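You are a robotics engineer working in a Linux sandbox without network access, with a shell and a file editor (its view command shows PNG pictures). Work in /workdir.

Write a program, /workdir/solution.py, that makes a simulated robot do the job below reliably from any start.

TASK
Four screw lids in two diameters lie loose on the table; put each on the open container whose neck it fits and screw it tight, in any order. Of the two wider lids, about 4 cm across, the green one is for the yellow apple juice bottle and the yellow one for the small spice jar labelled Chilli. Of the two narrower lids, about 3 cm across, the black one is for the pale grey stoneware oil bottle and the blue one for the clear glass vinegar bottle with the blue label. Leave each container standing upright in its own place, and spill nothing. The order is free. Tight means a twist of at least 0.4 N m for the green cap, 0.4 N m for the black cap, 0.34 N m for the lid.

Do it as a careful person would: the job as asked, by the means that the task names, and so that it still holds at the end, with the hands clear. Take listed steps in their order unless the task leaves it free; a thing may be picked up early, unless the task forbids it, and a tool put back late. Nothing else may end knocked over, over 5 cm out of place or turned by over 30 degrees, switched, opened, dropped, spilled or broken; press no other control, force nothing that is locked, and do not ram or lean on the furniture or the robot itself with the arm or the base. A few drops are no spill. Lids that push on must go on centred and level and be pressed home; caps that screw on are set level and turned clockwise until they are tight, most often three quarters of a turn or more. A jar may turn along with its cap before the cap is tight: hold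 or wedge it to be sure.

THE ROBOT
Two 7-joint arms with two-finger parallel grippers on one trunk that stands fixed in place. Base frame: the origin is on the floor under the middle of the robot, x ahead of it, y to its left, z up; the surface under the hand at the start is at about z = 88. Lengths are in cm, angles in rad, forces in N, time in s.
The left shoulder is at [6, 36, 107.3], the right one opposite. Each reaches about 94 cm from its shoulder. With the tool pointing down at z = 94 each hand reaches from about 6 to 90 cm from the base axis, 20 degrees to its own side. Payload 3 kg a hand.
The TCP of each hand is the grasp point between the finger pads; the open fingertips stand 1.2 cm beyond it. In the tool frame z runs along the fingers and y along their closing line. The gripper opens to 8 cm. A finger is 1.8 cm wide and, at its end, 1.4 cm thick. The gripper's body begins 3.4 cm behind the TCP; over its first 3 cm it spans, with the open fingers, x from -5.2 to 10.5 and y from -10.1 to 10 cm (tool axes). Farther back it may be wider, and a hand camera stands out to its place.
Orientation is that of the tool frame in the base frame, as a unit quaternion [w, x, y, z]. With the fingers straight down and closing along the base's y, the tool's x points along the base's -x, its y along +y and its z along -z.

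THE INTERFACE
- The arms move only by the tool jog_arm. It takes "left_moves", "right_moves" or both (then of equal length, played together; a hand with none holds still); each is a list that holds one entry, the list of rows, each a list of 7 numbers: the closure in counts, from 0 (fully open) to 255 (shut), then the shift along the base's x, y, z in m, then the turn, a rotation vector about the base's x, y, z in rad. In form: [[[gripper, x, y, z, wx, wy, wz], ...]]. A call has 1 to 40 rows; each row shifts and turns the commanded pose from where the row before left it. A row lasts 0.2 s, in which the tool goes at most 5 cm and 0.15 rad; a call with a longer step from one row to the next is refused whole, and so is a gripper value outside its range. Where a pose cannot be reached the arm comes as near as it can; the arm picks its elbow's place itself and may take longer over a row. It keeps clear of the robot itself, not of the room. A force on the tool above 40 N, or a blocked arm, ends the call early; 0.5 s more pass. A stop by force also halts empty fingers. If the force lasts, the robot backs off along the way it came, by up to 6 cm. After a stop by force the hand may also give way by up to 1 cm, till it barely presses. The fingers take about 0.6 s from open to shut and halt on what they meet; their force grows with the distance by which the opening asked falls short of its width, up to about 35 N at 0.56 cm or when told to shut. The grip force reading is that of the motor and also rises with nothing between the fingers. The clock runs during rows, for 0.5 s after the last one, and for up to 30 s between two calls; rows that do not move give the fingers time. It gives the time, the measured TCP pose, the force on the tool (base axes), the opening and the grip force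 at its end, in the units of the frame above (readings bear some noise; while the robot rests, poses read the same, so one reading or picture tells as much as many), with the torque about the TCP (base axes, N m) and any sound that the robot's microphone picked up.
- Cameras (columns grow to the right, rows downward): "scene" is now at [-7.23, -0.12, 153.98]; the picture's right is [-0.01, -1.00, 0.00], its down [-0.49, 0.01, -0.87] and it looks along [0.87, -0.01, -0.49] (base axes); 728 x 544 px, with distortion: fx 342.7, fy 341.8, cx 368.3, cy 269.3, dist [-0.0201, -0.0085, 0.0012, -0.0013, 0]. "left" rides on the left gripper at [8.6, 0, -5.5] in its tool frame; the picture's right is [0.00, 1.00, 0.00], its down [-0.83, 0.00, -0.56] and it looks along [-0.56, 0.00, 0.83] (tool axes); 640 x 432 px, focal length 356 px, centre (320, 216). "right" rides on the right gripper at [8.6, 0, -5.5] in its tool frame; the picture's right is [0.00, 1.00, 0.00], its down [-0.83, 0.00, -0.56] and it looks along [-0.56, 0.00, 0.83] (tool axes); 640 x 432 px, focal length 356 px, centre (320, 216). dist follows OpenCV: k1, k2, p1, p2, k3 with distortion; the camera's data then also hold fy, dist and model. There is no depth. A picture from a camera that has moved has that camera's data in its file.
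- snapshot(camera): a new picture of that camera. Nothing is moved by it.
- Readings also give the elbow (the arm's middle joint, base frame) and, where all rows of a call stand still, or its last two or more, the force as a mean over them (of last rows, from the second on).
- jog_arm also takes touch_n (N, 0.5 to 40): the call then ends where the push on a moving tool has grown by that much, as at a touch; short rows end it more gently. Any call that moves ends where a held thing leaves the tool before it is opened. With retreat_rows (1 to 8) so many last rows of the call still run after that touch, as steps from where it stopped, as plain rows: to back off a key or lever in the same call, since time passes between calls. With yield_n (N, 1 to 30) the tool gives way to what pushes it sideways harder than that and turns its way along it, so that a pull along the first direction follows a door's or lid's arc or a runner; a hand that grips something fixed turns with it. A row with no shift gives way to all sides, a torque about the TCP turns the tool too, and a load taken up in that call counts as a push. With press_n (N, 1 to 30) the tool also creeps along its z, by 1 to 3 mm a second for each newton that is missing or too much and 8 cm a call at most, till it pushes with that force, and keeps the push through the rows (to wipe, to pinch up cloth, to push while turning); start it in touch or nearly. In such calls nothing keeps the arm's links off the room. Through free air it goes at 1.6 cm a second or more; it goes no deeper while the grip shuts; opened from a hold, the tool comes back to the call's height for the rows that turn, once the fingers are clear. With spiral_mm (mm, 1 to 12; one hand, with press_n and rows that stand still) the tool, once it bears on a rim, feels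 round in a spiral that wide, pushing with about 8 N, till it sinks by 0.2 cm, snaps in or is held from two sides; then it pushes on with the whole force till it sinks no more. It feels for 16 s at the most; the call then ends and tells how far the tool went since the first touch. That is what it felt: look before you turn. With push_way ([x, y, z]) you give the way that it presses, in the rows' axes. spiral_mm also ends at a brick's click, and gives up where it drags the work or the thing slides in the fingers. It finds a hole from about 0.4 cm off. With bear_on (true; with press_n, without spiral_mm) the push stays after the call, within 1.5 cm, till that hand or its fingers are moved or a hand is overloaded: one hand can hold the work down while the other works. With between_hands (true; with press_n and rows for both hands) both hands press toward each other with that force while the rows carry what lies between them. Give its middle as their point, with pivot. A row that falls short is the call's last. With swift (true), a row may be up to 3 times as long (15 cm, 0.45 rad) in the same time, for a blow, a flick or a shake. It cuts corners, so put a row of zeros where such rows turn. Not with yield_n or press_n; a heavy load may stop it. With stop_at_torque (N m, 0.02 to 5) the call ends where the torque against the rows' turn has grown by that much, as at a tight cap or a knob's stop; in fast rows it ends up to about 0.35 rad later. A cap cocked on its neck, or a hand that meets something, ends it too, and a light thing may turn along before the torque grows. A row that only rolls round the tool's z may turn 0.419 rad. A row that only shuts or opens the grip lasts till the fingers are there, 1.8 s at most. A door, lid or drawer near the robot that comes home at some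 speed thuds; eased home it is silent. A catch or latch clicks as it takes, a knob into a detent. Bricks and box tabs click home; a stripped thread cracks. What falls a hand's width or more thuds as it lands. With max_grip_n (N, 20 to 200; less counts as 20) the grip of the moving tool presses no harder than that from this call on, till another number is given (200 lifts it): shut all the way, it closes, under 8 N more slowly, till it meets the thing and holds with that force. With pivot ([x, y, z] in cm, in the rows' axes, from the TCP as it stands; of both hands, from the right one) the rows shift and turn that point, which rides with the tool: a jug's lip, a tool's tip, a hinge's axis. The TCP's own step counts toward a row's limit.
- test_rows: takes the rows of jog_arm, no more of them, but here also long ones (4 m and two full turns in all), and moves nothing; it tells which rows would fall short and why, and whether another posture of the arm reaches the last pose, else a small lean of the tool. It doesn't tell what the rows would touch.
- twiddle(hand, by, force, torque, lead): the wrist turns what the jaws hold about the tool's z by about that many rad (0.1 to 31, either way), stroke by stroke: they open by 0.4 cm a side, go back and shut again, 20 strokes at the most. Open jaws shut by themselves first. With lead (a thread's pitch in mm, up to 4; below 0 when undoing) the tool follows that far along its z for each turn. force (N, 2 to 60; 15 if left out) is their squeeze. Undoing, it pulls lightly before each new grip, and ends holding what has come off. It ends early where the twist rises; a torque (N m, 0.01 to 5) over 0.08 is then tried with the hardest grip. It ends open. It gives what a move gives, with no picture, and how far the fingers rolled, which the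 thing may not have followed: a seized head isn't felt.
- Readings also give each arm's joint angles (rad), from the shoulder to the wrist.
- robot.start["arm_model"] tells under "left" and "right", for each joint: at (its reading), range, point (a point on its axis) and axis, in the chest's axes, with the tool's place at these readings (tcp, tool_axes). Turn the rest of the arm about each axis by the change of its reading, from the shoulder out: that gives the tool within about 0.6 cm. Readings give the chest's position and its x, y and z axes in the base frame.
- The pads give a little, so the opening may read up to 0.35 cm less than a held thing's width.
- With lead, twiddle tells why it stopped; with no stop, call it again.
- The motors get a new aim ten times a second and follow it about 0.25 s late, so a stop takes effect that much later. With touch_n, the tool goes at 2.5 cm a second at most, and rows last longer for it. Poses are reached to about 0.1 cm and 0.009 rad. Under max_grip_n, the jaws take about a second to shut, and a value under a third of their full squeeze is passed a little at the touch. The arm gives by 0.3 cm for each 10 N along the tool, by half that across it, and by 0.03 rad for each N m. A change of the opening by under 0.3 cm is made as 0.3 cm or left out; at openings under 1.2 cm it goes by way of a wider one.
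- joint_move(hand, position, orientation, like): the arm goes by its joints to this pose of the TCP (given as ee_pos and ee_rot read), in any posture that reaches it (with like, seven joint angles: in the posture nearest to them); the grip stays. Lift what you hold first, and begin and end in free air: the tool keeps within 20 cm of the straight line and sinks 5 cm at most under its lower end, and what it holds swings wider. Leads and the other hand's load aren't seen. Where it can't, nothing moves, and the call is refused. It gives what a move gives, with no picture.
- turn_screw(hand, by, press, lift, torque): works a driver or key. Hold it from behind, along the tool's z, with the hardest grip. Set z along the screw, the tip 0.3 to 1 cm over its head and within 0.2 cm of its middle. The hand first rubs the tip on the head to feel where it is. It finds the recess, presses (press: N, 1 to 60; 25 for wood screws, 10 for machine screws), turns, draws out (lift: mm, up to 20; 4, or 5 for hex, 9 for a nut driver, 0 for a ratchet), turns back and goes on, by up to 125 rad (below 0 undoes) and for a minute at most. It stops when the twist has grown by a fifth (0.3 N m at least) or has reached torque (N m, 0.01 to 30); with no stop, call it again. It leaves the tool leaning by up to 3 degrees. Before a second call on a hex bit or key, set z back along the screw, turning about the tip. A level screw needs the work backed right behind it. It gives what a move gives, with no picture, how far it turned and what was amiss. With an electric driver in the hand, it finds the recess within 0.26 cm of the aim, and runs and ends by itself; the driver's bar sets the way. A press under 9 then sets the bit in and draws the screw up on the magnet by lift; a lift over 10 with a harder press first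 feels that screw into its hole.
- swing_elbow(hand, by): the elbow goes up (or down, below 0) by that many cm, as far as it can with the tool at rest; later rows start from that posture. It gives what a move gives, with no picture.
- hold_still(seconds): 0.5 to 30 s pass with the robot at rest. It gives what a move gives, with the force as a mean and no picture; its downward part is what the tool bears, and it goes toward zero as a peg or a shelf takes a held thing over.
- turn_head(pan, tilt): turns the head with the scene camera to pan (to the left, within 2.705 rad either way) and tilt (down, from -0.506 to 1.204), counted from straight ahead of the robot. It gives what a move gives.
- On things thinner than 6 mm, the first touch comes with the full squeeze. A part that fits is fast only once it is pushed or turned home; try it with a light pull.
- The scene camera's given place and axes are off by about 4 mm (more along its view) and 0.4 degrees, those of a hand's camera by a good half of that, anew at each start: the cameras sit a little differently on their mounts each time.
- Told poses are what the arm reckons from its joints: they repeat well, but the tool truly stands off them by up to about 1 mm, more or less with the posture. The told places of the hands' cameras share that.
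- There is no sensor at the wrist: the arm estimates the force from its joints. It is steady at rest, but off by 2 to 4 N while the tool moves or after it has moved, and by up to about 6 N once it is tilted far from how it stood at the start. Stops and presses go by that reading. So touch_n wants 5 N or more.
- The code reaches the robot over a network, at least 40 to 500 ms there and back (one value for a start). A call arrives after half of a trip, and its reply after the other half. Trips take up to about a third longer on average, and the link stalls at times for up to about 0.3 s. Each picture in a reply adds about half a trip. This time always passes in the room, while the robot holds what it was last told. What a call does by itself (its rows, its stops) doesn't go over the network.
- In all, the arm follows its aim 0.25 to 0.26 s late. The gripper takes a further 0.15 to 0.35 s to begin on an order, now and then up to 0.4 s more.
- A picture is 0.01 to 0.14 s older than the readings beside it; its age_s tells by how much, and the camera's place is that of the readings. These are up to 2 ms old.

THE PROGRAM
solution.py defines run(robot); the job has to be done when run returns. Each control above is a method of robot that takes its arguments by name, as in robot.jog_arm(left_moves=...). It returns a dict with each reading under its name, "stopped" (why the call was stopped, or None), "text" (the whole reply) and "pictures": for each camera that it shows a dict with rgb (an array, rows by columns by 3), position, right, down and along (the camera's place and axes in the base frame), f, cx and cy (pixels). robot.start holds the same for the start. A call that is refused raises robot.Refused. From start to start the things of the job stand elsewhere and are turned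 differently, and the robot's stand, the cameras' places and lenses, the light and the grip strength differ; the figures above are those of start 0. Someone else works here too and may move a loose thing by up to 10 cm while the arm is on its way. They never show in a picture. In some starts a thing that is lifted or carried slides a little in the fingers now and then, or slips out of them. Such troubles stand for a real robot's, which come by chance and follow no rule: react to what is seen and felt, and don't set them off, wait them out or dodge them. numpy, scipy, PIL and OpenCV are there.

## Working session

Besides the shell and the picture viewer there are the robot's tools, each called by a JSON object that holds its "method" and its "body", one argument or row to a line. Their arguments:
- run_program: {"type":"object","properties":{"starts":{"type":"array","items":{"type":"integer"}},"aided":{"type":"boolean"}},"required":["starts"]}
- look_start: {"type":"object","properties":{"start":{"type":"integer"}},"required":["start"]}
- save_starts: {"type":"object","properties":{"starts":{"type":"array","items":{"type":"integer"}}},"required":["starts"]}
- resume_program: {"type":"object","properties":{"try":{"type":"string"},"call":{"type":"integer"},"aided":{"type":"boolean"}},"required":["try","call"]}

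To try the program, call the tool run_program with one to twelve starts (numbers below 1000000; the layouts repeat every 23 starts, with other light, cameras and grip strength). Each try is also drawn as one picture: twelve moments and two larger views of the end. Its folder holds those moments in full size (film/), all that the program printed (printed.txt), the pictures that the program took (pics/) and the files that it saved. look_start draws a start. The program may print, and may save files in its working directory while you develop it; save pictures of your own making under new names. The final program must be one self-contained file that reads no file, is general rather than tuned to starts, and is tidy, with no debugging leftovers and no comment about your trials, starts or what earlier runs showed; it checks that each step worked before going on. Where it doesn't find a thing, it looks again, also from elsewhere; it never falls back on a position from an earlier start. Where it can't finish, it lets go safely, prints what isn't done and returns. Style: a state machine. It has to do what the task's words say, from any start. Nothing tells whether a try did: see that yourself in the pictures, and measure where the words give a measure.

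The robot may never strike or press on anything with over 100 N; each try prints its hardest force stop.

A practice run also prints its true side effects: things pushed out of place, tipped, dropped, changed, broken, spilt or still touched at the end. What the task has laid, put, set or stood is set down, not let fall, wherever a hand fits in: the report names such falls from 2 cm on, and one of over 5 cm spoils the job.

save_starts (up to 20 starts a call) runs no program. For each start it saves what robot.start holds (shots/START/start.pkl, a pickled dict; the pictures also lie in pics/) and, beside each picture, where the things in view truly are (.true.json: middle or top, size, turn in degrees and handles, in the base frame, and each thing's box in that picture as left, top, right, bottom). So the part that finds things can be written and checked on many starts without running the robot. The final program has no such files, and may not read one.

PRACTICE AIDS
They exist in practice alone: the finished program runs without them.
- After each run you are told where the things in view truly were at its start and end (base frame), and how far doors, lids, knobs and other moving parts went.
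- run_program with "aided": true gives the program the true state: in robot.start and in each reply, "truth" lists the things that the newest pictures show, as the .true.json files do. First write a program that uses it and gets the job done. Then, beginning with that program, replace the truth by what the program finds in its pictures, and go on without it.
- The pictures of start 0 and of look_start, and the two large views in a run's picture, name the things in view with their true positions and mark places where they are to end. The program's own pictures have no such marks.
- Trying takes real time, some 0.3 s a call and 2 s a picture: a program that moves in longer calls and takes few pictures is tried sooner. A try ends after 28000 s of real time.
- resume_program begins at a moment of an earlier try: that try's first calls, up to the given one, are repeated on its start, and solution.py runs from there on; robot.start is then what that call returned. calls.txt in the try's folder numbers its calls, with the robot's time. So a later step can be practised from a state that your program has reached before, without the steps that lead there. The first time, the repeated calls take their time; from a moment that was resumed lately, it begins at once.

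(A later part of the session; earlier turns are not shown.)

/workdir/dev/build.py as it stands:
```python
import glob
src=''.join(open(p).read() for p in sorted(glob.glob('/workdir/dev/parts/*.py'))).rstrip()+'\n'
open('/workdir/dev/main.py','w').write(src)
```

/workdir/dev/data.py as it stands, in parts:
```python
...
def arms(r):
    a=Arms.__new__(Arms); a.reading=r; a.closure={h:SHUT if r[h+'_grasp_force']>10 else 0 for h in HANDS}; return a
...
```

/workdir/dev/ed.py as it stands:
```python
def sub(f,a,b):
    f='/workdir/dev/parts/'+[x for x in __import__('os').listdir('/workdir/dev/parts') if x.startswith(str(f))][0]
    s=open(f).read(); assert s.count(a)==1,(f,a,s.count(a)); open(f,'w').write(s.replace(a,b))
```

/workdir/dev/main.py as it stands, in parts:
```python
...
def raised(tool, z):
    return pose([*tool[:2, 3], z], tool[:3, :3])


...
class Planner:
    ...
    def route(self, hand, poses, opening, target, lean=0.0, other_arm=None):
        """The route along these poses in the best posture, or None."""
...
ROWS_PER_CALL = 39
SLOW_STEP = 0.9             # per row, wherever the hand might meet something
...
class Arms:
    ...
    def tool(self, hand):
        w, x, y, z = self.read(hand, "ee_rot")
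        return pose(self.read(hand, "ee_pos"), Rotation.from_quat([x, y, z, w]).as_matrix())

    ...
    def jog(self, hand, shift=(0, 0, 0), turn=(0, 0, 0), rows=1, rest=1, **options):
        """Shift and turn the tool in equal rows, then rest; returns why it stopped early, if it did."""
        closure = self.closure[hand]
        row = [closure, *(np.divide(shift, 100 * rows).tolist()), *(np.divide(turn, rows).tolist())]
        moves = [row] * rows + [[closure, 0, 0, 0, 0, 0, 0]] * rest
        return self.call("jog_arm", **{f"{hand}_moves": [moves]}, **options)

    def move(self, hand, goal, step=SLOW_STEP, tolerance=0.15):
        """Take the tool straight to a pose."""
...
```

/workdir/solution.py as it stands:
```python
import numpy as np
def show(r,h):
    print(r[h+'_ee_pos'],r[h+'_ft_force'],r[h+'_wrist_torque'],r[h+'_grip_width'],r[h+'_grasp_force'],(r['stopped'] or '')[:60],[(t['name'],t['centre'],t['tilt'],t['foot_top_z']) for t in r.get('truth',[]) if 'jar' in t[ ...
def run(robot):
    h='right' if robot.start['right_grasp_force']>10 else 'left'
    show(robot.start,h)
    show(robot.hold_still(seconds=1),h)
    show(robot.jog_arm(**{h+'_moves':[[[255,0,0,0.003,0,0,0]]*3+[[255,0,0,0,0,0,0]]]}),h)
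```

```bash
cd /workdir/dev; cat parts/10_head.py parts/20_things.py parts/40_plan.py
```

```text
"""Screw four loose lids onto their containers with a two-armed robot.

One hand holds a container from the side while the other sets the lid on it
and turns it tight. A container that the two hands cannot share where it
stands is moved to a free spot first and put back afterwards. The job is a
state machine (class Job); any setback leads through RELEASE to a new survey.

Lengths are in cm, angles in rad, and poses are 4 x 4 matrices in the base frame.
"""
from contextlib import suppress
from copy import deepcopy
from dataclasses import dataclass, replace
from enum import Enum, auto
from functools import cache
from itertools import islice, product

import cv2
import numpy as np
from scipy import ndimage
from scipy.spatial.transform import Rotation

TABLE = 88.0
HANDS = ("left", "right")
OTHER = {"left": "right", "right": "left"}


class Setback(Exception):
    """A step did not work out as planned."""


# ---------------------------------------------------------------- the things

@dataclass
class Drum:
    """What the cameras see of a thing: an upright cylinder between two heights over the table.

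    `colour` is that of its top, `bands` are the heights of lines round its side, and `neck` is
    a second drum whose edges show in a close view.
    """
    radius: float
    low: float
    high: float
    colour: str
    side_colours: tuple = ()
    bands: tuple = ()
    neck: "Drum" = None

    def lifted(self, height):
        return replace(self, low=self.low + height, high=self.high + height)


@dataclass(eq=False)
class Thing:
    """A round thing on the table; its profile lists (height, radius) upwards."""
    name: str
    profile: tuple
    drum: Drum
    xy: np.ndarray = None
    home: np.ndarray = None
    handled: bool = False       # whether the robot may have moved it since it was last seen

    @property
    def look(self):
        return self.drum

    def seen_at(self, xy):
        self.xy, self.handled = xy, False

    @property
    def height(self):
        return self.profile[-1][0]

    @property
    def radius(self):
        return self.profile[0][1]

    def radius_at(self, height):
        return np.interp(height, *np.transpose(self.profile))

    @property
    def top(self):
        """Height and diameter of the part that is gripped from above."""
        return self.profile[-1][0], 2 * self.profile[-1][1]

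    def cylinders(self):
        """Rows of (x, y, radius, top z) that enclose the thing."""
        levels = np.arange(self.profile[1][0], self.height, 1.5)
        rows = [(self.radius_at(h), min(h + 1.5, self.height)) for h in levels]
        rows += [(self.radius, self.profile[1][0]), (self.top[1] / 2, self.top[0])]
        return [(*self.xy, radius, TABLE + height) for radius, height in rows]


@dataclass(eq=False)
class Lid(Thing):
    twist: float = 0.4          # at which it is tight, in N m
    upside_down: bool = False

    @property
    def top(self):
        return self.height, 2 * self.radius


@dataclass(eq=False)
class Container(Thing):
    lid: Lid = None
    collar: Drum = None
    hold_height: float = 8.3
    capped: bool = False
    turned: float = 0.0
    tight: bool = False
    failures: int = 0

    @property
    def top(self):
        if self.capped:
            return self.height + 0.4, 2 * self.lid.radius
        return super().top

    @property
    def away(self):
        return self.xy is not None and np.linalg.norm(self.xy - self.home) > 2.0

    def seen_at(self, xy):
        """Its own place is where it first stood, or where someone else has put it since."""
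        if self.xy is None or not (self.handled or self.away) and np.linalg.norm(xy - self.xy) > 2.0:
            self.home = xy
        super().seen_at(xy)

    @property
    def crown(self):
        """The drum of its lid on the neck."""
        return self.lid.drum.lifted(self.height + 0.4 - self.lid.height)

    @property
    def look(self):
        """The drum by which it is known; a wide lid hides the top of the body."""
        return self.crown if self.capped and self.lid.radius > 0.8 * self.radius else self.drum


def make_containers():
    """The four containers of the job, each with its lid."""

    def lid(colour, radius, height, twist, *side_colours):
        return Lid(f"{colour} lid", ((0, radius), (height, radius - 0.1)),
                   Drum(radius, 0.05, height, colour, side_colours), twist=twist)

    return [
        Container("oil bottle", ((0, 3.6), (11, 3.6), (13, 2.9), (16, 1.3), (21.3, 1.3)),
                  Drum(3.6, 0.3, 11.0, "pale", ("grey",)),
                  lid=lid("black", 1.6, 1.6, 0.4, "dark"), collar=Drum(1.6, 19.7, 20.0, "black")),
        Container("apple juice bottle", ((0, 3.4), (13.5, 3.4), (17.5, 1.7), (19.8, 1.7)),
                  Drum(3.4, 0.7, 13.3, "juice", ("pale", "green"), (3.6, 4.35, 10.8, 11.6)),
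                  lid=lid("green", 2.0, 1.6, 0.4), collar=Drum(2.0, 18.3, 18.6, "green")),
        Container("vinegar bottle", ((0, 3.3), (13, 3.3), (19, 1.3), (23.3, 1.3)),
                  Drum(3.3, 2.0, 12.5, "grey", ("pale", "blue"), (0.95, 2.95, 11.45, 12.35, 12.85)),
                  lid=lid("blue", 1.6, 1.8, 0.34), collar=Drum(1.58, 21.6, 21.9, "blue")),
        Container("spice jar", ((0, 2.15), (7.3, 2.15), (8.2, 1.68), (10, 1.68)),
                  Drum(2.12, 0.4, 7.2, "red", ("pale",), (5.75,), Drum(1.7, 9.3, 9.9, "grey", (), (10.15,))),
                  lid=lid("yellow", 1.95, 1.8, 0.34), hold_height=5.7),
    ]


# ---------------------------------------------------------------- planning

HIGH = TABLE + 32           # an overhead hand passes over everything at this height
MARGINS = (1.4, 0.9)        # the gap that a plan keeps, and what it may settle for
CLUTTER_HEIGHT = 8.0
CARRY_LIFT = 0.9
STAND_OFF = 7.2             # the holding hand comes down this far short of its container
THREAD_DEPTH = 1.25         # a tight lid sits this much lower than one that lies on the rim
STROKE = 1.1                # a lid is turned this far between two grips
TIP = 0.27                  # a lid is laid down leaning by this much both ways
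SCREW_LEANS = (0.0, 0.26)
PICK_LEANS = (0.0, 0.26, -0.26, 0.52, -0.52, -0.78)
YAW_STEP = np.pi / 12
GRID_X, GRID_Y = np.arange(20, 101, 1.0), np.arange(-80, 81, 1.0)
GRID = np.stack(np.meshgrid(GRID_X, GRID_Y, indexing="ij"), -1)
PARKED = np.array([0.0, -0.82, -0.09, 2.18, 0.06, 1.63, -0.7])
LOOKOUTS = np.array([[0.02, -0.46, 0.24, 1.93, 0.11, 1.66, 0.15],
                     [0.0, -0.3, -0.27, 1.85, 0.07, 1.6, -1.66]])


def bearing(start, goal):
    return np.arctan2(goal[1] - start[1], goal[0] - start[0])


def direction(heading):
    return np.array([np.cos(heading), np.sin(heading)])


def fan(count):
    """0, 1, -1, 2, -2 ... steps of yaw."""
    return YAW_STEP * np.array(sorted(range(-count, count + 1), key=abs))


def fingertip_drop(lean):
    return 1.25 * np.cos(lean) + 0.9 * abs(np.sin(lean))


def grip_height(thing, lean):
    """The tool's z for taking a thing from above."""
    depth = thing.height - 0.3 if isinstance(thing, Lid) else 1.3
    return TABLE + thing.top[0] - depth + fingertip_drop(lean)


def rim_height(container, lean):
    """The tool's z when the lid in its fingers lies on the container's rim."""
    return grip_height(container.lid, lean) + container.height


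def pick_opening(thing):
    return thing.top[1] + 2.0


class Layout:
    """Where the job's things stand and what else covers the table."""

    def __init__(self):
        self.containers = make_containers()
        self.lids = [container.lid for container in self.containers]
        self.clutter_gap = np.full(GRID.shape[:2], 99.0)
        self.front = GRID_X[-1]
        self.shunned = []       # routes on which something went wrong

    @property
    def things(self):
        """All that is known to stand on the table."""
        return [thing for thing in self.containers + self.lids if thing.xy is not None]

    def clutter_distance(self, points):
        cells = np.rint(points[..., :2] - GRID[0, 0]).astype(int)
        cells = np.clip(cells, 0, np.array(GRID.shape[:2]) - 1)
        return self.clutter_gap[cells[..., 0], cells[..., 1]]

    def gap(self, balls, ignore):
        """The least gap between each set of balls and the things or the clutter."""
        rows = np.array([(0, 0, 0, 0)] + [row for thing in self.things if thing is not ignore
                                          for row in thing.cylinders()])
        x, y, z = (balls[..., i, None] for i in range(3))
        aside = np.maximum(np.hypot(x - rows[:, 0], y - rows[:, 1]) - rows[:, 2], 0)
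        gaps = np.hypot(aside, np.maximum(z - rows[:, 3], 0)).min(-1)
        above = np.maximum(balls[..., 2] - TABLE - CLUTTER_HEIGHT, 0)
        gaps = np.minimum(gaps, np.hypot(self.clutter_distance(balls), above))
        return (gaps - balls[..., 3]).min(-1)

    def room(self, thing, points):
        """How much bare table would be left around a thing that stood at each point."""
        gaps = np.minimum(self.clutter_distance(points), points[..., 0] - self.front + 1)
        for other in self.things:
            if other is not thing:
                for place in (other.xy, other.xy if other.home is None else other.home):
                    gaps = np.minimum(gaps, np.linalg.norm(points - place, axis=-1) - other.radius)
        return gaps - thing.radius

    def free_spots(self, thing, room):
        """Places with that much room for a thing: the nearest first, the farther ones thinned out."""
        spots = GRID[::3, ::3].reshape(-1, 2)
        spots = spots[self.room(thing, spots) > room]
        spots = spots[np.argsort(np.linalg.norm(spots - thing.xy, axis=1))]
        return [*spots[:40], *spots[40:160:3]]

    def shuns(self, hand, poses):
        return any(route.hand == hand and np.allclose(route.poses[1][:3], poses[1][:3], atol=(0.1, 0.1, 0.1, 1))
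                   for route in self.shunned)


@dataclass
class Route:
    """A hand's way from its parked posture: by the joints to `entry`, then along `poses`."""
    hand: str
    target: Thing
    entry: np.ndarray
    poses: list
    end: np.ndarray
    opening: float
    lean: float

    @property
    def from_the_side(self):
        return abs(self.poses[0][2, 2]) < 0.5

    @property
    def width(self):
        """The width of what the hand grips on this route."""
        return 2 * self.target.radius if self.from_the_side else self.target.top[1]


@dataclass
class Teamwork:
    """The routes on which one hand holds a container and the other screws its lid on."""
    hold: Route
    screw: Route
    fetch: Route = None

    @property
    def complete(self):
        return self.fetch is not None or self.hold.target.capped


class Planner:
    """Finds routes that keep a margin to the things, the clutter and the other arm."""

    def __init__(self, layout, margin):
        self.layout, self.margin = layout, margin

    def route(self, hand, poses, opening, target, lean=0.0, other_arm=None):
        """The route along these poses in the best posture, or None."""
        if self.layout.shuns(hand, poses):
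            return None
        if other_arm is None:
            other_arm = self.parked(OTHER[hand])
        dense = interpolate(poses)
        balls = hand_balls(dense[::-1], opening)
        for part in (balls[:1], balls):
            if min(self.layout.gap(part, target).min(), ball_gap(part, other_arm).min()) < self.margin:
                return None
        entries = postures(hand, poses[0])
        entries = entries[::len(entries) // 40 + 1]
        joints, ease = entries, np.full(len(entries), 0.6)
        for tool in dense:
            if not len(joints):
                return None
            joints, reached = follow(hand, joints, tool)
            spare = self.arm_gap(hand, joints, other_arm) - self.margin - 1
            ease = np.minimum(ease, np.minimum(joint_margin(joints) - 0.15, spare / 6))
            keep = reached & (ease > 0)
            entries, joints, ease = entries[keep], joints[keep], ease[keep]
        travel = np.linalg.norm(entries - PARKED, axis=1)
        for i in np.argsort(0.15 * travel - ease)[:3]:
            if self.passable(hand, entries[i], other_arm):
                return Route(hand, target, entries[i], poses, joints[i], opening, lean)
        return None

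    def arm_gap(self, hand, joints, other_arm):
        """The least gap between an arm and the trunk, the table, the things or the other arm."""
        balls = arm_balls(link_frames(hand, joints))
        trunk = np.hypot(np.maximum(balls[..., 0] + 10, 0), balls[..., 1]) - 12
        table = np.hypot(np.maximum(self.layout.front - 2 - balls[..., 0], 0),
                         np.maximum(balls[..., 2] - TABLE, 0))
        gaps = (np.minimum(trunk, table) - balls[..., 3]).min(-1)
        return np.minimum.reduce([gaps, self.layout.gap(balls, None), ball_gap(balls, other_arm)])

    def waypoints(self, hand, start, goal, other_arm):
        """Postures by way of which an arm can swing from one to another through free air."""
        detours = np.random.default_rng(0).normal(0, 0.45, (40, 7))
        detours = detours[np.argsort(np.linalg.norm(detours, axis=1))]
        for middle in (start + goal) / 2 + np.vstack([np.zeros(7), detours]):
            joints = np.linspace([start, goal], middle, 8)[1:].reshape(-1, 7)
            balls = hand_balls(link_frames(hand, joints)[:, 7], 8.0)
            if joint_margin(middle) < 0.15 or balls[..., 2].min() < HIGH - 7:
                continue
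            gap = min(ball_gap(balls, other_arm).min() - 4, self.arm_gap(hand, joints, other_arm).min())
            if gap > self.margin + 1:
                yield middle

    def passable(self, hand, joints, other_arm):
        return next(self.waypoints(hand, PARKED, joints, other_arm), None) is not None

    @staticmethod
    def hands_by_distance(xy):
        return sorted(HANDS, key=lambda hand: np.linalg.norm(xy - shoulder(hand)))

    def picks(self, thing, hand, lean):
        """Poses for taking a thing from above, as far as the hand fits there."""
        yaws = bearing(thing.xy, shoulder(hand)) + fan(11)
        tools = np.array([overhead(thing.xy, grip_height(thing, lean), yaw, lean) for yaw in yaws])
        return tools[self.layout.gap(hand_balls(tools, pick_opening(thing)), thing) > self.margin]

    def fetch(self, thing, hand, lean):
        """A route straight down to the grip on a thing, or None."""
        for tool in self.picks(thing, hand, lean):
            route = self.route(hand, [raised(tool, HIGH), tool], pick_opening(thing), thing, lean)
            if route:
                return route
        return None

    def ways(self, thing, spot):
        """Ways over the bare table from where a thing stands: straight, or round one corner."""
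        start = thing.xy
        corners = GRID[::3, ::3].reshape(-1, 2)
        length = np.linalg.norm(corners - start, axis=1) + np.linalg.norm(corners - spot, axis=1)
        corners = corners[np.argsort(length)[:200]]
        parts = np.linspace(0, 1, 25)[:, None, None]
        least = min(self.margin, *(self.layout.room(thing, np.array([start, spot])) - 0.1))
        straight = self.layout.room(thing, start + parts * (spot - start)).min()
        bent = np.minimum(self.layout.room(thing, start + parts * (corners - start)),
                          self.layout.room(thing, spot + parts * (corners - spot))).min(0)
        ways = [[start, corner, spot] for corner in corners[bent > least][:40:8]]
        return [[start, spot]] * int(straight > least) + ways

    def carry(self, thing, spot):
        """A route that takes a thing from above and moves it to a spot, just off the table."""
        ways = self.ways(thing, spot)
        for lean, hand, way in product(PICK_LEANS, self.hands_by_distance((thing.xy + spot) / 2), ways):
            for tool in self.picks(thing, hand, lean):
                low = [shifted(tool, [*(xy - thing.xy), 0]) for xy in way]
                poses = [raised(tool, HIGH), *low, raised(low[-1], HIGH)]
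                route = self.route(hand, poses, pick_opening(thing), thing, lean)
                if route and self.passable(hand, route.end, self.parked(OTHER[hand])):
                    return route
        return None

    @staticmethod
    def parked(hand):
        return body_balls(hand, PARKED, 8.0)[0]

    def holds(self, container, hand):
        """Routes on which a hand comes down beside a container and takes it from the side."""
        for offset in np.roll(fan(5)[1:], -2):
            heading = bearing(shoulder(hand), container.xy) + offset
            tool = sideways(container.xy - 0.4 * direction(heading), TABLE + container.hold_height, heading)
            beside = shifted(tool, -STAND_OFF * tool[:3, 2])
            route = self.route(hand, [raised(beside, HIGH + 2), beside, tool], 8.0, container)
            if route:
                yield route

    def screw(self, container, hold, lean):
        """A route for the other hand: down onto the neck and through one clockwise stroke."""
        hand = OTHER[hold.hand]
        holder = body_balls(hold.hand, hold.end, 2 * container.radius)[0]
        z = rim_height(container, lean) - THREAD_DEPTH
        heading = bearing((0, 0), hold.poses[-1][:2, 2])
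        for yaw in heading + fan(12):
            first, last = (overhead(container.xy, z, yaw + side * STROKE / 2, lean) for side in (1, -1))
            route = self.route(hand, [raised(first, HIGH), first, last], pick_opening(container.lid),
                               container, lean, holder)
            if route:
                return route
        return None

    def teamwork(self, container):
        """Routes for closing a container where it stands; not complete if its lid is out of reach."""
        fetch = cache(lambda hand, lean: None if container.capped else self.fetch(container.lid, hand, lean))
        found = None
        for holder in self.hands_by_distance(container.xy):
            for hold, lean in product(self.holds(container, holder), SCREW_LEANS):
                if found and not fetch(OTHER[holder], lean):
                    continue
                screw = self.screw(container, hold, lean)
                if screw:
                    found = Teamwork(hold, screw, fetch(OTHER[holder], lean))
                    if found.complete:
                        return found
        return found

    def put_down(self, taken):
        """A route to a free spot for the lid that was taken on another route, or None.

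        It ends tipped, so that even a lid that was taken standing on its edge settles on a face.
        """
        lid = replace(taken.target, xy=taken.poses[1][:2, 3])
        for lid.xy in self.layout.free_spots(lid, 4.5):
            for tool in self.picks(lid, taken.hand, taken.lean):
                tipped = shifted(tool, (0, 0, 0.85)) @ pose((0, 0, 0), rot("x", TIP) @ rot("y", TIP))
                route = self.route(taken.hand, [raised(tipped, HIGH), tipped], taken.opening, taken.target)
                if route:
                    return route
        return None

    def reach(self, hand, lid, place, lean, other_arm=None):
        """A route straight to the grip on a lid that is to be at this pose in the air."""
        tool = place @ overhead((0, 0), grip_height(lid, lean) - TABLE, 0, lean)
        return self.route(hand, [shifted(tool, -8 * tool[:3, 2]), tool], pick_opening(lid), lid, lean, other_arm)

    def handover(self, taken):
        """Routes on which a hand holds out the lid that it took, and the other takes it by its far face."""
        lid, quarter = taken.target, np.pi / 2 if taken.hand == "right" else -np.pi / 2
        for aside, roll in product((0, 10, -10), (0.5, 1)):
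            axes = rot("z", quarter) @ rot("y", -np.pi / 2) @ rot("z", roll * quarter)
            place = pose((50, aside, HIGH + 6), axes)
            give = self.reach(taken.hand, lid, place, taken.lean)
            if give:
                giver = body_balls(give.hand, give.end, 2 * lid.radius)[0, :-6]
                place = place @ pose((0, 0, lid.height), rot("z", quarter) @ rot("x", np.pi))
                take = self.reach(OTHER[give.hand], lid, place, 0.0, giver)
                if take:
                    return give, take
        return None

    def carry_to_suit(self, thing, spots, suits):
        """A route that carries a thing to the first of these spots that suits, or None."""
        here = thing.xy
        if not any(len(self.picks(thing, "left", lean)) for lean in PICK_LEANS):
            return None
        for spot in spots:
            if np.linalg.norm(spot - here) < 2 or not self.ways(thing, spot):
                continue
            thing.xy = spot
            suitable = suits()
            thing.xy = here
            route = self.carry(thing, spot) if suitable else None
            if route:
                return route
        return None

    def make_way(self, container, teamwork):
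        """A route that moves a container, or else its lid, to where the hands can work on it, or None."""
        if teamwork:
            return self.carry_to_suit(container.lid, self.layout.free_spots(container.lid, 3.5),
                                      lambda: self.fetch(container.lid, teamwork.screw.hand, teamwork.screw.lean))
        spots = [spot for spot in self.layout.free_spots(container, 2.5)
                 if max(np.linalg.norm(spot - shoulder(hand)) for hand in HANDS) < 80]
        return self.carry_to_suit(container, spots, lambda: self.teamwork(container))

    def clear_around(self, container, teamwork):
        """A route that moves the nearest container away from what cannot be reached, or None."""
        hemmed_in = container.lid if teamwork else container
        others = [other for other in self.layout.containers if other.xy is not None and other is not hemmed_in]
        for blocker in sorted(others, key=lambda other: np.linalg.norm(other.xy - hemmed_in.xy))[:2]:
            least = np.linalg.norm(blocker.xy - hemmed_in.xy) + 4
            spots = [spot for spot in self.layout.free_spots(blocker, 2.5)
                     if np.linalg.norm(spot - hemmed_in.xy) > least]
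            route = self.carry_to_suit(blocker, spots[:20], lambda: True) if least < 24 else None
            if route:
                return route
        return None


def first_plan(layout, plan):
    """What a planner gives with the widest margin that allows it, or None."""
    return next(filter(None, (plan(Planner(layout, margin)) for margin in MARGINS)), None)


def next_step(layout, containers):
    """One of these containers with the teamwork that closes it or a route that makes way for that."""
    options = []
    for margin, container in product(MARGINS, containers):
        planner = Planner(layout, margin)
        teamwork = planner.teamwork(container)
        if teamwork and teamwork.complete:
            return container, teamwork
        options.append((planner, container, teamwork))
    options.sort(key=lambda option: option[2] is None)
    for remedy, (planner, container, teamwork) in product((Planner.make_way, Planner.clear_around), options):
        route = remedy(planner, container, teamwork)
        if route:
            return container, route
    return None, None
```

```bash
cd /workdir/dev; cat parts/50_see.py; cat aided2_sol.py; cat ed.py; cat endsheet.py; cat lg.py
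```

```text
# ---------------------------------------------------------------- seeing

# Ranges of hue (degrees), saturation and brightness (as a share of the table's).
COLOURS = {
    "wood": ((24, 38), (0.5, 0.95), (0.35, 1.5)),
    "table": ((26, 38), (0.5, 0.95), (0.6, 1.5)),
    "green": ((66, 105), (0.35, 1.1), (0.3, 1.5)),
    "black": ((-400, 400), (-1, 0.33), (-1, 0.7)),
    "dark": ((-400, 400), (-1, 9), (-1, 0.27)),
    "yellow": ((38, 53), (0.5, 1.1), (0.8, 9)),
    "blue": ((205, 240), (0.25, 1.1), (0.3, 1.6)),
    "juice": ((43, 68), (0.2, 0.62), (0.6, 9)),
    "red": ((-12, 20), (0.55, 1.1), (0.3, 1.5)),
    "pale": ((-400, 400), (-1, 0.3), (0.75, 9)),
    "grey": ((-400, 400), (-1, 0.47), (0.35, 1.0)),
}
COLOUR_SOFTNESS = (5, 0.12, 0.15)
PAD_CORNER = (0.88, 0.89, -0.46)   # of a shut finger's pad, in the tool frame
EDGE_ROUNDING = 0.06               # a lid's outline lies this far within its size
SCENE_WEIGHT = 0.3                 # the far scene camera places things less well than a hand's


def ring(xy, radius, height, angles):
    """Points on level circles round upright axes; the arguments broadcast."""
    x, y = xy[..., :1] + radius * np.cos(angles), xy[..., 1:] + radius * np.sin(angles)
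    return np.stack(np.broadcast_arrays(x, y, TABLE + height), -1)


class View:
    """A picture with its camera, its colour maps and the mask of what it shows unhidden."""

    def __init__(self, picture, robot_balls):
        self.camera = picture
        self.position = np.array(picture["position"])
        self.axes = np.array([picture["right"], picture["down"], picture["along"]])
        self.rgb = cv2.GaussianBlur(picture["rgb"].astype(np.float32) / 255, (0, 0), 0.8)
        hue, saturation, value = cv2.split(cv2.cvtColor(self.rgb, cv2.COLOR_RGB2HSV))
        wood = (abs(hue - 31) < 7) & (saturation > 0.5)
        brightness = np.percentile(value[wood], 60) if wood.sum() > 2000 else 0.6
        self.channels = ((hue + 60) % 360 - 60, saturation, value / brightness)
        self.maps = {}
        self.weight = 1.0
        self.clear = self.past(robot_balls)

    def past(self, balls):
        """The mask of the pixels whose rays miss all of these balls."""
        height, width = self.rgb.shape[:2]
        rows, columns = np.mgrid[2:height:4, 2:width:4]
        rays = np.dstack([columns - self.camera["cx"], rows - self.camera["cy"], 0 * rows + self.camera["f"]])
        rays = rays @ self.axes / np.linalg.norm(rays, axis=2, keepdims=True)
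        centres = balls[:, :3] - self.position
        squared, radii = (centres ** 2).sum(1), balls[:, 3] + 0.3
        outside = squared > (radii + 1) ** 2
        missed = rays @ centres[outside].T < np.sqrt(squared[outside] - radii[outside] ** 2)
        return cv2.resize(missed.all(2).astype(np.float32), (width, height))

    def project(self, points):
        """The pixels at which points of the base frame are seen."""
        local = (points - self.position) @ self.axes.T
        x, y = np.clip(np.moveaxis(local[..., :2] / np.maximum(local[..., 2:], 1e-3), -1, 0), -2, 2)
        k1, k2, p1, p2, k3 = self.camera.get("dist", np.zeros(5))
        r2 = x * x + y * y
        gain = 1 + r2 * (k1 + r2 * (k2 + r2 * k3))
        x, y = x * gain + 2 * p1 * x * y + p2 * (r2 + 2 * x * x), y * gain + p1 * (r2 + 2 * y * y) + 2 * p2 * x * y
        f = self.camera["f"]
        return np.stack([self.camera["cx"] + f * x, self.camera["cy"] + self.camera.get("fy", f) * y], -1)

    def colour(self, *names):
        """How well each pixel fits any of these colours, from 0 to 1."""
        for name in set(names) - set(self.maps):
            fits = [np.minimum(channel - low, high - channel) / softness + 0.5
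                    for channel, (low, high), softness in zip(self.channels, COLOURS[name], COLOUR_SOFTNESS)]
            self.maps[name] = np.clip(np.min(fits, 0), 0, 1)
        return np.minimum(sum(self.maps[name] for name in names), 1)

    def sample(self, image, points):
        pixels = self.project(points).astype(np.float32)
        return cv2.remap(image, pixels, None, cv2.INTER_LINEAR, borderMode=cv2.BORDER_CONSTANT)

    def hide(self, thing):
        """Mask a thing, so that it is not taken for what lies behind it."""
        angles = np.linspace(0, 2 * np.pi, 24)
        circles = [self.project(ring(thing.xy, radius + 0.5, height, angles)) for height, radius in thing.profile]
        for pair in zip(circles, circles[1:]):
            cv2.fillConvexPoly(self.clear, cv2.convexHull(np.vstack(pair).astype(np.int32)), 0)

    def outline(self, drum, places, band, count=7):
        """Points just inside and just outside a drum's outline as seen from here, for each place."""
        towards = self.position[:2] - places
        facing = np.arctan2(towards[:, 1:], towards[:, :1])
        edge = np.arccos(drum.radius / np.maximum(np.linalg.norm(towards, axis=1, keepdims=True), drum.radius))
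        arc = np.linspace(-0.85, 0.85, count)
        side = np.arange(drum.low + 0.5, drum.high, 10 / count)
        angles = np.hstack([facing + np.pi + (np.pi - edge) * arc, facing + edge + 0 * side,
                            facing - edge + 0 * side] + [facing + edge * arc] * (1 + len(drum.bands)))
        heights = np.concatenate([0 * arc + drum.high, side, side, np.repeat((drum.low, *drum.bands), count)])
        return (ring(places, drum.radius + offset, heights, angles) for offset in (-band, band))

    def evidence(self, drum, places, band):
        """For each place: how well the drum's top and outline fit, and how much of each is in sight."""
        top = np.concatenate([ring(places, share * drum.radius, drum.high, np.arange(count) * 2 * np.pi / count)
                              for share, count in ((0.25, 3), (0.65, 7))], 1)
        inner, outer = self.outline(replace(drum, bands=()), places, band)
        body = self.colour(drum.colour, *drum.side_colours)
        apart = 0.4 * (1 - self.sample(body, outer)) + 0.6 * self.sample(self.colour("wood"), outer)
        fits = (self.sample(self.colour(drum.colour), top), self.sample(body, inner) * apart)
        in_sight = (self.sample(self.clear, top), self.sample(self.clear, inner) * self.sample(self.clear, outer))
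        return np.array([[(fit * seen).mean(1) for fit, seen in zip(fits, in_sight)],
                         [seen.mean(1) for seen in in_sight]])


def match(views, drum, places, band):
    """How well a drum at each place explains the views, from 0 to 1."""
    fit, in_sight = sum(view.evidence(drum, places, band) for view in views)
    return np.sqrt((fit / np.maximum(in_sight + 0.1, 0.7)).prod(0))


def around(centre, reach, step):
    offsets = np.arange(-reach, reach + step / 2, step)
    return centre + np.array(list(product(offsets, repeat=len(centre))))


def search(views, drum, places, expected=None):
    """The place that fits a drum best, and how well; the expected place is preferred."""
    scores = match(views, drum, places, 0.7)
    candidates = [] if expected is None else [(expected, 1.3)]
    for _ in range(3):
        candidates.append((places[scores.argmax()], 1.0))
        scores[np.linalg.norm(places - places[scores.argmax()], axis=1) < 3] = 0
    found = []
    for rough, weight in candidates:
        near = around(rough, 1.2, 0.2)
        found.append((near[match(views, drum, near, 0.4).argmax()], weight * match(views, drum, near, 0.7).max()))
    return max(found, key=lambda pair: pair[1])


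def table_cells(views):
    """For each view and cell of the grid: whether it is in sight, and whether it shows the bare table."""
    points = np.dstack([GRID, np.full(GRID.shape[:2], TABLE)])
    seen = np.array([view.sample(view.clear, points) > 0.9 for view in views])
    return seen, seen & np.array([view.sample(view.colour("table"), points) > 0.5 for view in views])


def table_front(views):
    """The x of the table's front edge."""
    seen, bare = table_cells(views)
    share = (bare | ~seen).all(0)[:, abs(GRID_Y) < 45].mean(1)
    return GRID_X[np.argmax(ndimage.minimum_filter1d(share, 3, origin=-1) > 0.6)]


def clutter_gap(views, layout):
    """For each cell, the distance to the nearest one that something foreign to the job covers."""
    seen, bare = table_cells(views)
    covered = ~bare.any(0) & (GRID[..., 0] > layout.front + 2)
    for thing in layout.things:
        distance = np.linalg.norm(GRID - thing.xy, axis=-1)
        covered &= distance > thing.radius + np.where(seen.any(0), 2, thing.height)
    return ndimage.distance_transform_edt(~ndimage.binary_opening(covered, np.ones((2, 2))))


def edge_fit(views, drum, places, step):
    """How well the outline of a drum at each of these nearby places lies on edges in the views."""
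    total = 0
    for view in views:
        distance = np.linalg.norm(view.position - (*places.mean(0), TABLE + drum.high))
        band = max(2 * distance / view.camera["f"], step)
        outlines = [view.outline(part, places, band, 15) for part in (drum, drum.neck) if part]
        inner, outer = (np.hstack(points) for points in zip(*outlines))
        contrast = np.linalg.norm(view.sample(view.rgb, inner) - view.sample(view.rgb, outer), axis=-1)
        total += view.weight * (np.tanh(contrast / 0.25) * view.sample(view.clear, outer)).mean(1)
    return total


def sharpen(views, drum, xy, reach):
    """The nearby place at which a drum's outline fits the edges best."""
    for reach, step in ((reach, 0.1), (0.15, 0.03)):
        places = around(xy, reach, step)
        xy = places[edge_fit(views, drum, places, step).argmax()]
    return xy


def spot(views, drum, xy, reach):
    """Where the views show a drum that is expected near a place, and how clearly."""
    places = around(xy, reach, 0.08)
    colours = sum(view.weight * match([view], drum, places, 0.45) for view in views)
    scores = edge_fit(views, drum, places, 0.06) * colours / (1 + 0.1 * np.linalg.norm(places - xy, axis=1))
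    return sharpen(views, drum, places[scores.argmax()], 0.2), scores.max()


def shows_inside(view, lid):
    """Whether a close view looks into a lid: its far wall is then much darker than its near rim."""
    near = bearing(lid.xy, view.position) + np.linspace(-0.8, 0.8, 9)
    rim, wall = (view.sample(view.channels[2], ring(lid.xy[None], lid.radius * shares[:, None], lid.height, angles))
                 for shares, angles in ((np.linspace(0.7, 1, 10), near), (np.linspace(0.4, 0.7, 5), near + np.pi)))
    return wall.mean() < 0.66 * rim.mean(1).max()


def find_neck(view, container):
    """Where a view from above shows the neck of a container that the other hand holds."""
    collar = container.collar
    if collar is None:
        return sharpen([view], container.drum, container.xy, 0.5)
    places = around(container.xy, 0.9, 0.03)
    angles = bearing(container.xy, view.position) + np.linspace(-1.7, 1.7, 31)
    inner, outer = (view.sample(view.colour(collar.colour), ring(places, collar.radius + offset, collar.low, angles))
                    for offset in (-0.12, 0.12))
    scores = (inner - outer).mean(1)
    return places[scores.argmax()] if scores.max() > 0.3 else container.xy


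def find_held_lid(view, lid, upright):
    """The pose of a held lid's underside, which would be `upright` had the lid not slid in the fingers."""
    arc = np.linspace(-1.05, 1.05, 15)
    outward = np.c_[np.cos(np.r_[arc, arc + np.pi]), np.sin(np.r_[arc, arc + np.pi]), np.zeros(30)]
    heights, radii = np.repeat(lid.profile, 15, axis=0).T
    rims = (radii[:, None] - EDGE_ROUNDING) * outward + heights[:, None] * (0, 0, 1)
    best = np.zeros(3)
    for reach, step in ((0.9, 0.1), (0.15, 0.03)):
        slides = around(best, reach, step)
        turns = upright[:3, :3] @ rot("y", slides[:, 1] / 2)
        origins = upright[:3, 3] + slides * (1, 0, 1) @ upright[:3, :3].T
        inner, outer = (view.sample(view.rgb, (rims + offset * outward) @ turns.transpose(0, 2, 1) + origins[:, None])
                        for offset in (-max(step, 0.07), max(step, 0.07)))
        scores = np.tanh(np.linalg.norm(inner - outer, axis=-1) / 0.15).mean(1) - abs(slides) @ (0.02, 0.15, 0.15)
        i = scores.argmax()
        best = slides[i]
    return pose(origins[i], turns[i])


def mount_error(view, tool, opening):
    """How far a hand's camera sits from its told place (tool axes), by the seams of the finger pads."""
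    along = np.linspace(0.2, 1.5, 8)[:, None]
    seam = np.vstack([along * (0, 0, 1), along * (-1, 0, 0)]) + PAD_CORNER + (0, opening / 2, 0)
    grey = np.log(view.rgb.mean(2) + 0.05)
    error = np.zeros(3)
    for reach, step in ((0.96, 0.12), (0.16, 0.04), (0.06, 0.015)):
        errors = around(error, reach, step)
        contrast = 0
        for side, outward in product((1, -1), repeat=2):
            points = (seam + (0, outward * max(step, 0.05), 0)) * (1, side, 1) - errors[:, None]
            contrast += outward * view.sample(grey, points @ tool[:3, :3].T + tool[:3, 3])
        error = errors[np.tanh(contrast / 2).mean(1).argmax()]
    return error


import sys; sys.path.insert(0,'/workdir/dev')
from spy import *
@tagged
class Watched(Job):
    """Runs on its own perception; the truth is only logged."""
    def true(self,t): return np.array(self.arms.robot.truth[tkey(t)]['centre'])
    def note(self,*a): self.arms.robot.log.write('      # '+' '.join(map(str,a))+'\n')
    def locate(self,hand,thing,drum):
        self.arms.robot.tag+=':'+tkey(thing)
        xy=super().locate(hand,thing,drum)
        if self.arms.robot.truth:
            e=xy-self.true(thing)[:2]
            if np.linalg.norm(e)>0.5: print('locate',thing.name,hand,e)
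        return xy
    def aim(self,route):
        c=route.target; self.arms.robot.tag+=':'+tkey(c); T=self.arms.tool(route.hand)
        on,grip=super().aim(route)
        if self.arms.robot.truth:
            lid=(on@np.linalg.inv(T)@[*self.true(c.lid),1])[:3]; e=lid-(*self.true(c)[:2],TABLE+c.height+c.lid.height/2); t=self.arms.robot.truth[tkey(c.lid)]['tilt']
            self.note('aim',tkey(c),e,t)
            if t>2 or np.linalg.norm(e)>0.45: print('aim',tkey(c),e,t)
        return on,grip
    def twist(self):
        t=super().twist(); tr=self.arms.robot.truth; c=self.container
        self.note('tw',tkey(c),'%.2f %.2f'%(c.turned,t),(tr[tkey(c.lid)]['yaw']-tr[tkey(c)]['yaw'])%360 if tr else '')
        return t
    def tighten(self):
        st=super().tighten(); return st
def run(robot): Watched(Spy(robot)).run()
def sub(f,a,b):
    f='/workdir/dev/parts/'+[x for x in __import__('os').listdir('/workdir/dev/parts') if x.startswith(str(f))][0]
    s=open(f).read(); assert s.count(a)==1,(f,a,s.count(a)); open(f,'w').write(s.replace(a,b))
import sys,glob,cv2,numpy as np,json
ims=[]
for d in sorted(glob.glob(f'/workdir/runs/{sys.argv[1]}')):
    f=sorted(glob.glob(d+'/pics/*_scene.png'))[-1]; im=cv2.imread(f)
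    im=cv2.resize(im[150:330,150:590],None,fx=1.45,fy=1.45,interpolation=cv2.INTER_CUBIC)
    cv2.putText(im,d.split('start')[-1],(5,20),0,0.7,(255,255,255),2); ims.append(im)
while len(ims)%3: ims.append(0*ims[0])
cv2.imwrite('/workdir/out/a.png',np.vstack([np.hstack(ims[i:i+3]) for i in range(0,len(ims),3)]))
import sys,re
f=sys.argv[1]; a=int(sys.argv[2]); b=int(sys.argv[3]) if len(sys.argv)>3 else 10**6; n=0
for l in open(f'/workdir/runs/{f}/log.txt'):
    if l[0]!=' ': n=int(l.split()[0])
    if a<=n<=b:
        l=l.rstrip()
        if len(sys.argv)<5: l=re.sub(r' Q\[.*','',l)
        print(re.sub(r' +',' ',l).replace(', ',',').replace('jog_a ','')[:210])
```

```bash
cd /workdir/dev; cat > /tmp/e.py <<'EOF'
from ed import sub
sub(60, '''    def move(self, hand, goal, step=SLOW_STEP, tolerance=0.15):''', '''    def move(self, hand, goal, step=SLOW_STEP, tolerance=0.15, **options):''')
sub(60, '''min(rows, ROWS_PER_CALL))
''', '''min(rows, ROWS_PER_CALL), **options)
''')
sub(60, '''    def grip(self, hand, opening):''', '''    def lower(self, hand, height):
        """Take the tool down to a height, or till what it holds touches the table."""
        drop = self.tool(hand)[2, 3] - height
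        self.jog(hand, (0, 0, -drop), rows=int(abs(drop) / 0.3) + 1, touch_n=TOUCH)

    def grip(self, hand, opening):''')
sub(60, '''TURN_STEP = 0.14
''', '''TURN_STEP = 0.14
TOUCH = 10                  # a push that has grown by this much (N) is a touch
''')
sub(70, '''step=0.7, tolerance=0.3)''', '''step=0.5, tolerance=0.3, touch_n=TOUCH)''')
sub(70, '''        self.arms.move(route.hand, route.poses[1], step=0.3, tolerance=0.5)
''', '''        self.arms.lower(route.hand, route.poses[1][2, 3])
''')
sub(70, '''                self.arms.move(hand, raised(tool, route.poses[1][2, 3]), step=0.3, tolerance=0.3)
''', '''                self.arms.lower(hand, route.poses[1][2, 3])
''')
sub(70, '''rows=6, touch_n=12)''', '''rows=6, touch_n=TOUCH)''')
EOF
python3 /tmp/e.py 2>&1 || PYTHONPATH=. python3 /tmp/e.py; python3 build.py; cp aided2_sol.py ../solution.py; grep -n "TOUCH" main.py; python3 endsheet.py '030*'; cat ../runs/030_start214/printed.txt; grep -n "" ../runs/030_start214/calls.txt | head -5
```

```text
Traceback (most recent call last):
  File "/tmp/e.py", line 1, in <module>
    from ed import sub
ModuleNotFoundError: No module named 'ed'
963:TOUCH = 10                  # a push that has grown by this much (N) is a touch
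1032:        self.jog(hand, (0, 0, -drop), rows=int(abs(drop) / 0.3) + 1, touch_n=TOUCH)
1348:            self.arms.move(hand, raised(waypoint, lifted[2, 3]), step=0.5, tolerance=0.3, touch_n=TOUCH)
1463:        if not self.arms.jog(route.hand, (0, 0, 2), rows=6, touch_n=TOUCH):
HOLD: the apple juice bottle is no longer where it was
FETCH: the black lid is no longer where it was
1:1 1.3 s turn_head
2:2 3.0 s joint_move
3:3 4.5 s joint_move
4:4 6.2 s joint_move
5:5 7.8 s joint_move
```

View /workdir/out/a.png

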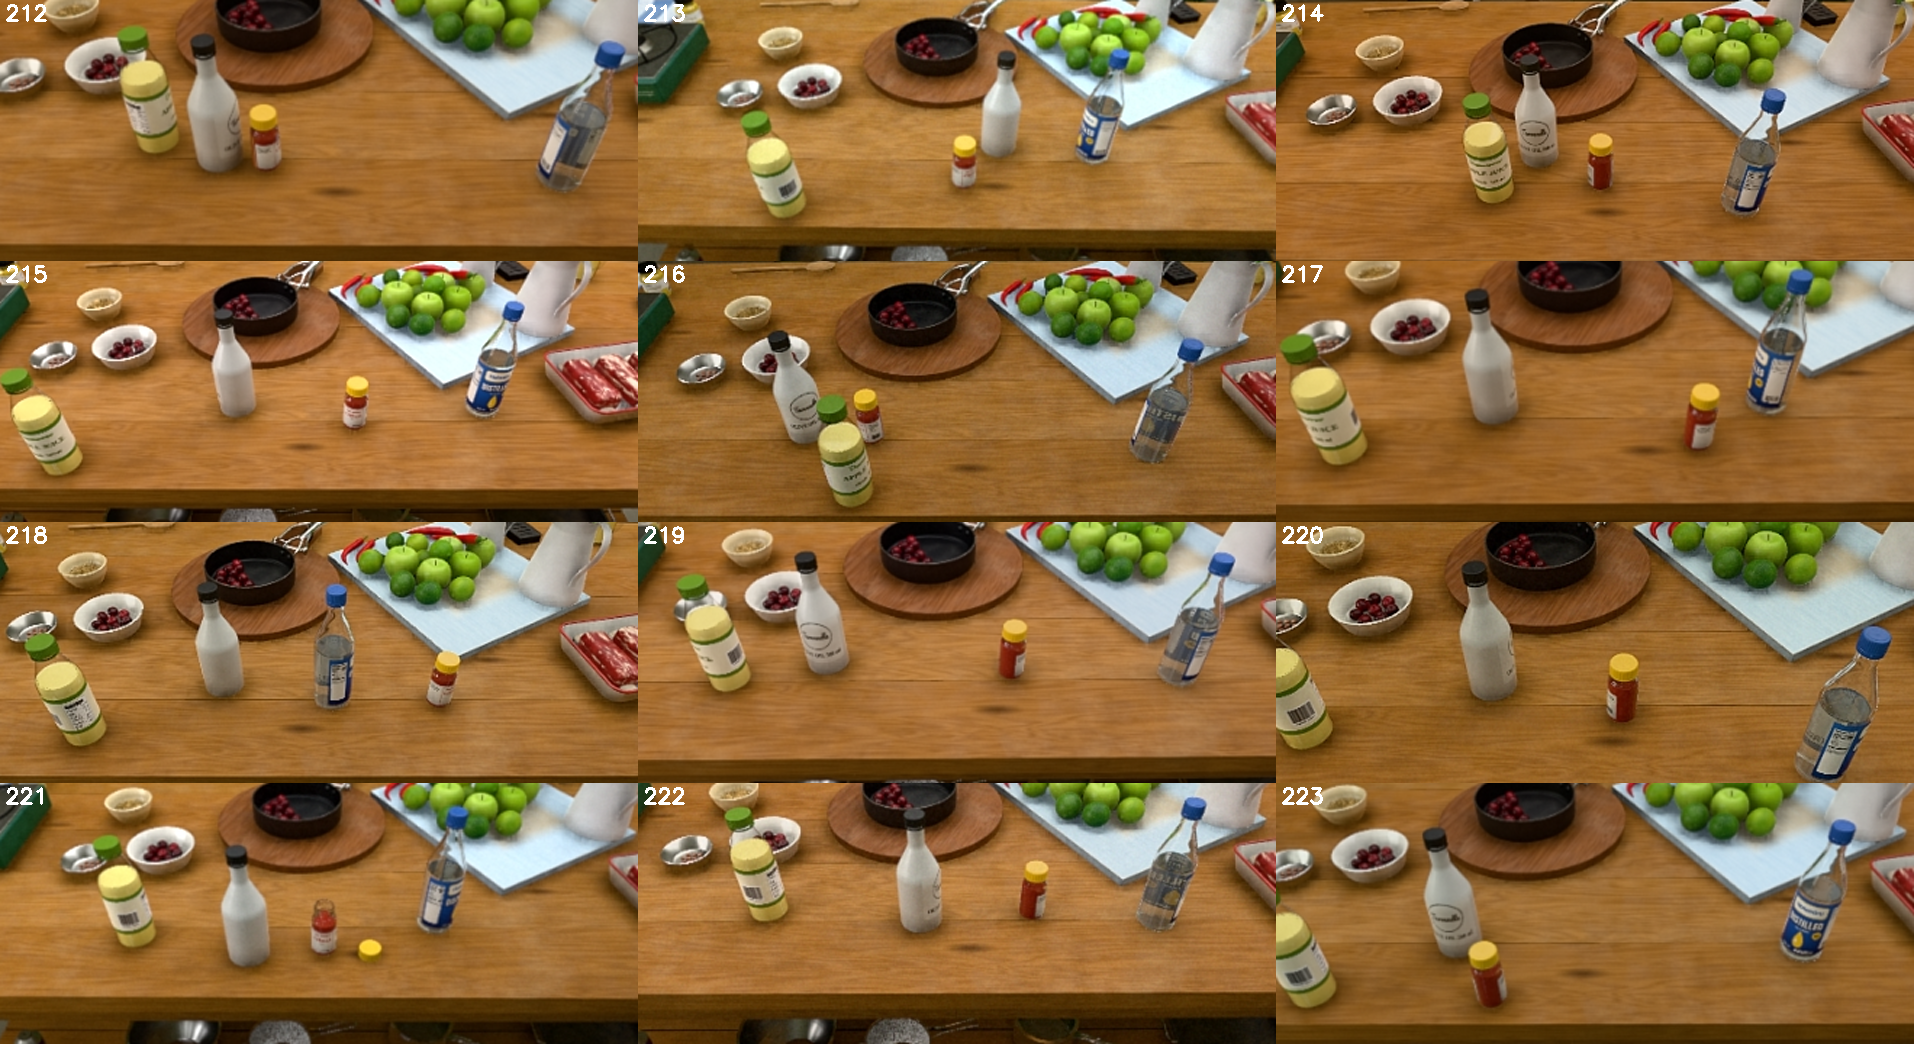

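{"method": "run_program", "body": {
  "starts": [221,223,214],
  "aided": true
}}

```text
start 221: the program ran to its end; ended at 790 s after 385 calls; force stops 0; side effects: none; picture: runs/033_start221/film.png
truly, at the start (base frame, cm): apple juice bottle middle [59.6, 33.1, 97.9], turned 143.0 degrees; stoneware oil bottle middle [54.9, 12.3, 98.6], turned 74.0 degrees; condiment bottle middle [63.1, -21.6, 99.6], turned -35.0 degrees; spice jar middle [56.4, -1.1, 93.0], turned -94.0 degrees; lid middle [55.0, -23.0, 88.9], turned -90.0 degrees; green cap middle [55.0, 20.0, 88.8], turned -90.0 degrees; lid middle [55.0, -9.0, 88.9], turned -90.0 degrees
truly, at the end (base frame, cm): apple juice bottle middle [59.7, 33.3, 97.9], turned 146.0 degrees; stoneware oil bottle middle [55.5, 12.3, 98.6], turned 70.0 degrees; condiment bottle middle [63.1, -21.5, 99.6], turned -35.0 degrees; spice jar middle [56.5, -0.9, 93.0], turned -93.0 degrees; green cap middle [59.7, 33.3, 107.3], turned -86.0 degrees; lid middle [63.1, -21.5, 110.7], turned 151.0 degrees; black cap middle [55.5, 12.3, 108.8], turned 88.0 degrees

start 223: the program ran to its end; ended at 771 s after 340 calls; force stops 0; side effects: none; picture: runs/033_start223/film.png
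truly, at the start (base frame, cm): apple juice bottle middle [46.1, 44.1, 97.9], turned 157.0 degrees; stoneware oil bottle middle [56.5, 23.1, 98.6], turned -92.0 degrees; condiment bottle middle [55.4, -33.0, 99.6], turned -124.0 degrees; spice jar middle [44.6, 16.2, 93.0], turned 90.0 degrees; green cap middle [50.0, 30.0, 88.8], turned -90.0 degrees; lid middle [50.0, -13.0, 88.9], turned -90.0 degrees; lid middle [50.0, 1.0, 88.9], turned -90.0 degrees; black cap middle [50.0, 15.0, 88.8], turned -90.0 degrees
truly, at the end (base frame, cm): apple juice bottle middle [46.1, 44.1, 97.9], turned 147.0 degrees; stoneware oil bottle middle [56.5, 23.0, 98.6], turned -91.0 degrees; condiment bottle middle [55.3, -32.8, 99.6], turned -131.0 degrees; spice jar middle [44.9, 16.0, 93.0], turned 79.0 degrees; green cap middle [46.1, 44.1, 107.4], turned -157.0 degrees; lid middle [55.3, -32.8, 110.7], turned 92.0 degrees; black cap middle [56.5, 23.0, 108.9], turned 40.0 degrees; lid middle [44.9, 16.0, 97.4], turned -179.0 degrees

start 214: the program ran to its end; ended at 970 s after 470 calls; force stops 0; side effects: none; picture: runs/033_start214/film.png
truly, at the start (base frame, cm): apple juice bottle middle [50.2, 17.3, 97.9], turned -87.0 degrees; stoneware oil bottle middle [59.0, 10.0, 98.6], turned -90.0 degrees; condiment bottle middle [46.6, -26.6, 99.6], turned -3.0 degrees; spice jar middle [52.1, -1.7, 93.0], turned 123.0 degrees; green cap middle [45.0, 25.0, 88.8], turned -90.0 degrees; lid middle [45.0, -18.0, 88.9], turned -90.0 degrees; black cap middle [45.0, 10.0, 88.8], turned -90.0 degrees; lid middle [45.0, -4.0, 88.9], turned -90.0 degrees; red cherry middle [71.1, 36.7, 89.6], turned -149.0 degrees; red cherry middle [70.5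, 39.3, 89.6], turned 160.0 degrees; red cherry middle [73.4, 35.4, 89.6], turned -90.0 degrees; lime middle [80.0, -29.4, 92.4], turned -87.0 degrees; red cherry middle [73.5, 38.4, 89.6], turned -100.0 degrees; white cherry bowl middle [73.5, 38.5, 90.1], turned -90.0 degrees; lime middle [83.4, -24.2, 92.5], turned -92.0 degrees; red cherry middle [72.3, 41.3, 89.6], turned 110.0 degrees
truly, at the end (base frame, cm): apple juice bottle middle [50.2, 17.3, 97.9], turned -87.0 degrees; stoneware oil bottle middle [59.5, 9.8, 98.6], turned -105.0 degrees; condiment bottle middle [46.6, -26.6, 99.6], turned -3.0 degrees; spice jar middle [51.9, -1.5, 93.0], turned 110.0 degrees; lid middle [46.6, -26.6, 110.7], turned -22.0 degrees; green cap middle [50.2, 17.3, 107.4], turned 37.0 degrees; black cap middle [59.5, 9.8, 108.8], turned 43.0 degrees
HOLD: the apple juice bottle is no longer where it was
CARRY: the left hand was stopped: stopped in row 6 (left hand): the force on the tool changed by as much as was asked; the commanded pose now lies on the row's line, as far along as the tool got
CARRY: the left hand was stopped: stopped in row 7 (left hand): the held thing left the tool; the commanded pose is now the measured one
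FETCH: the black lid is no longer where it was
```

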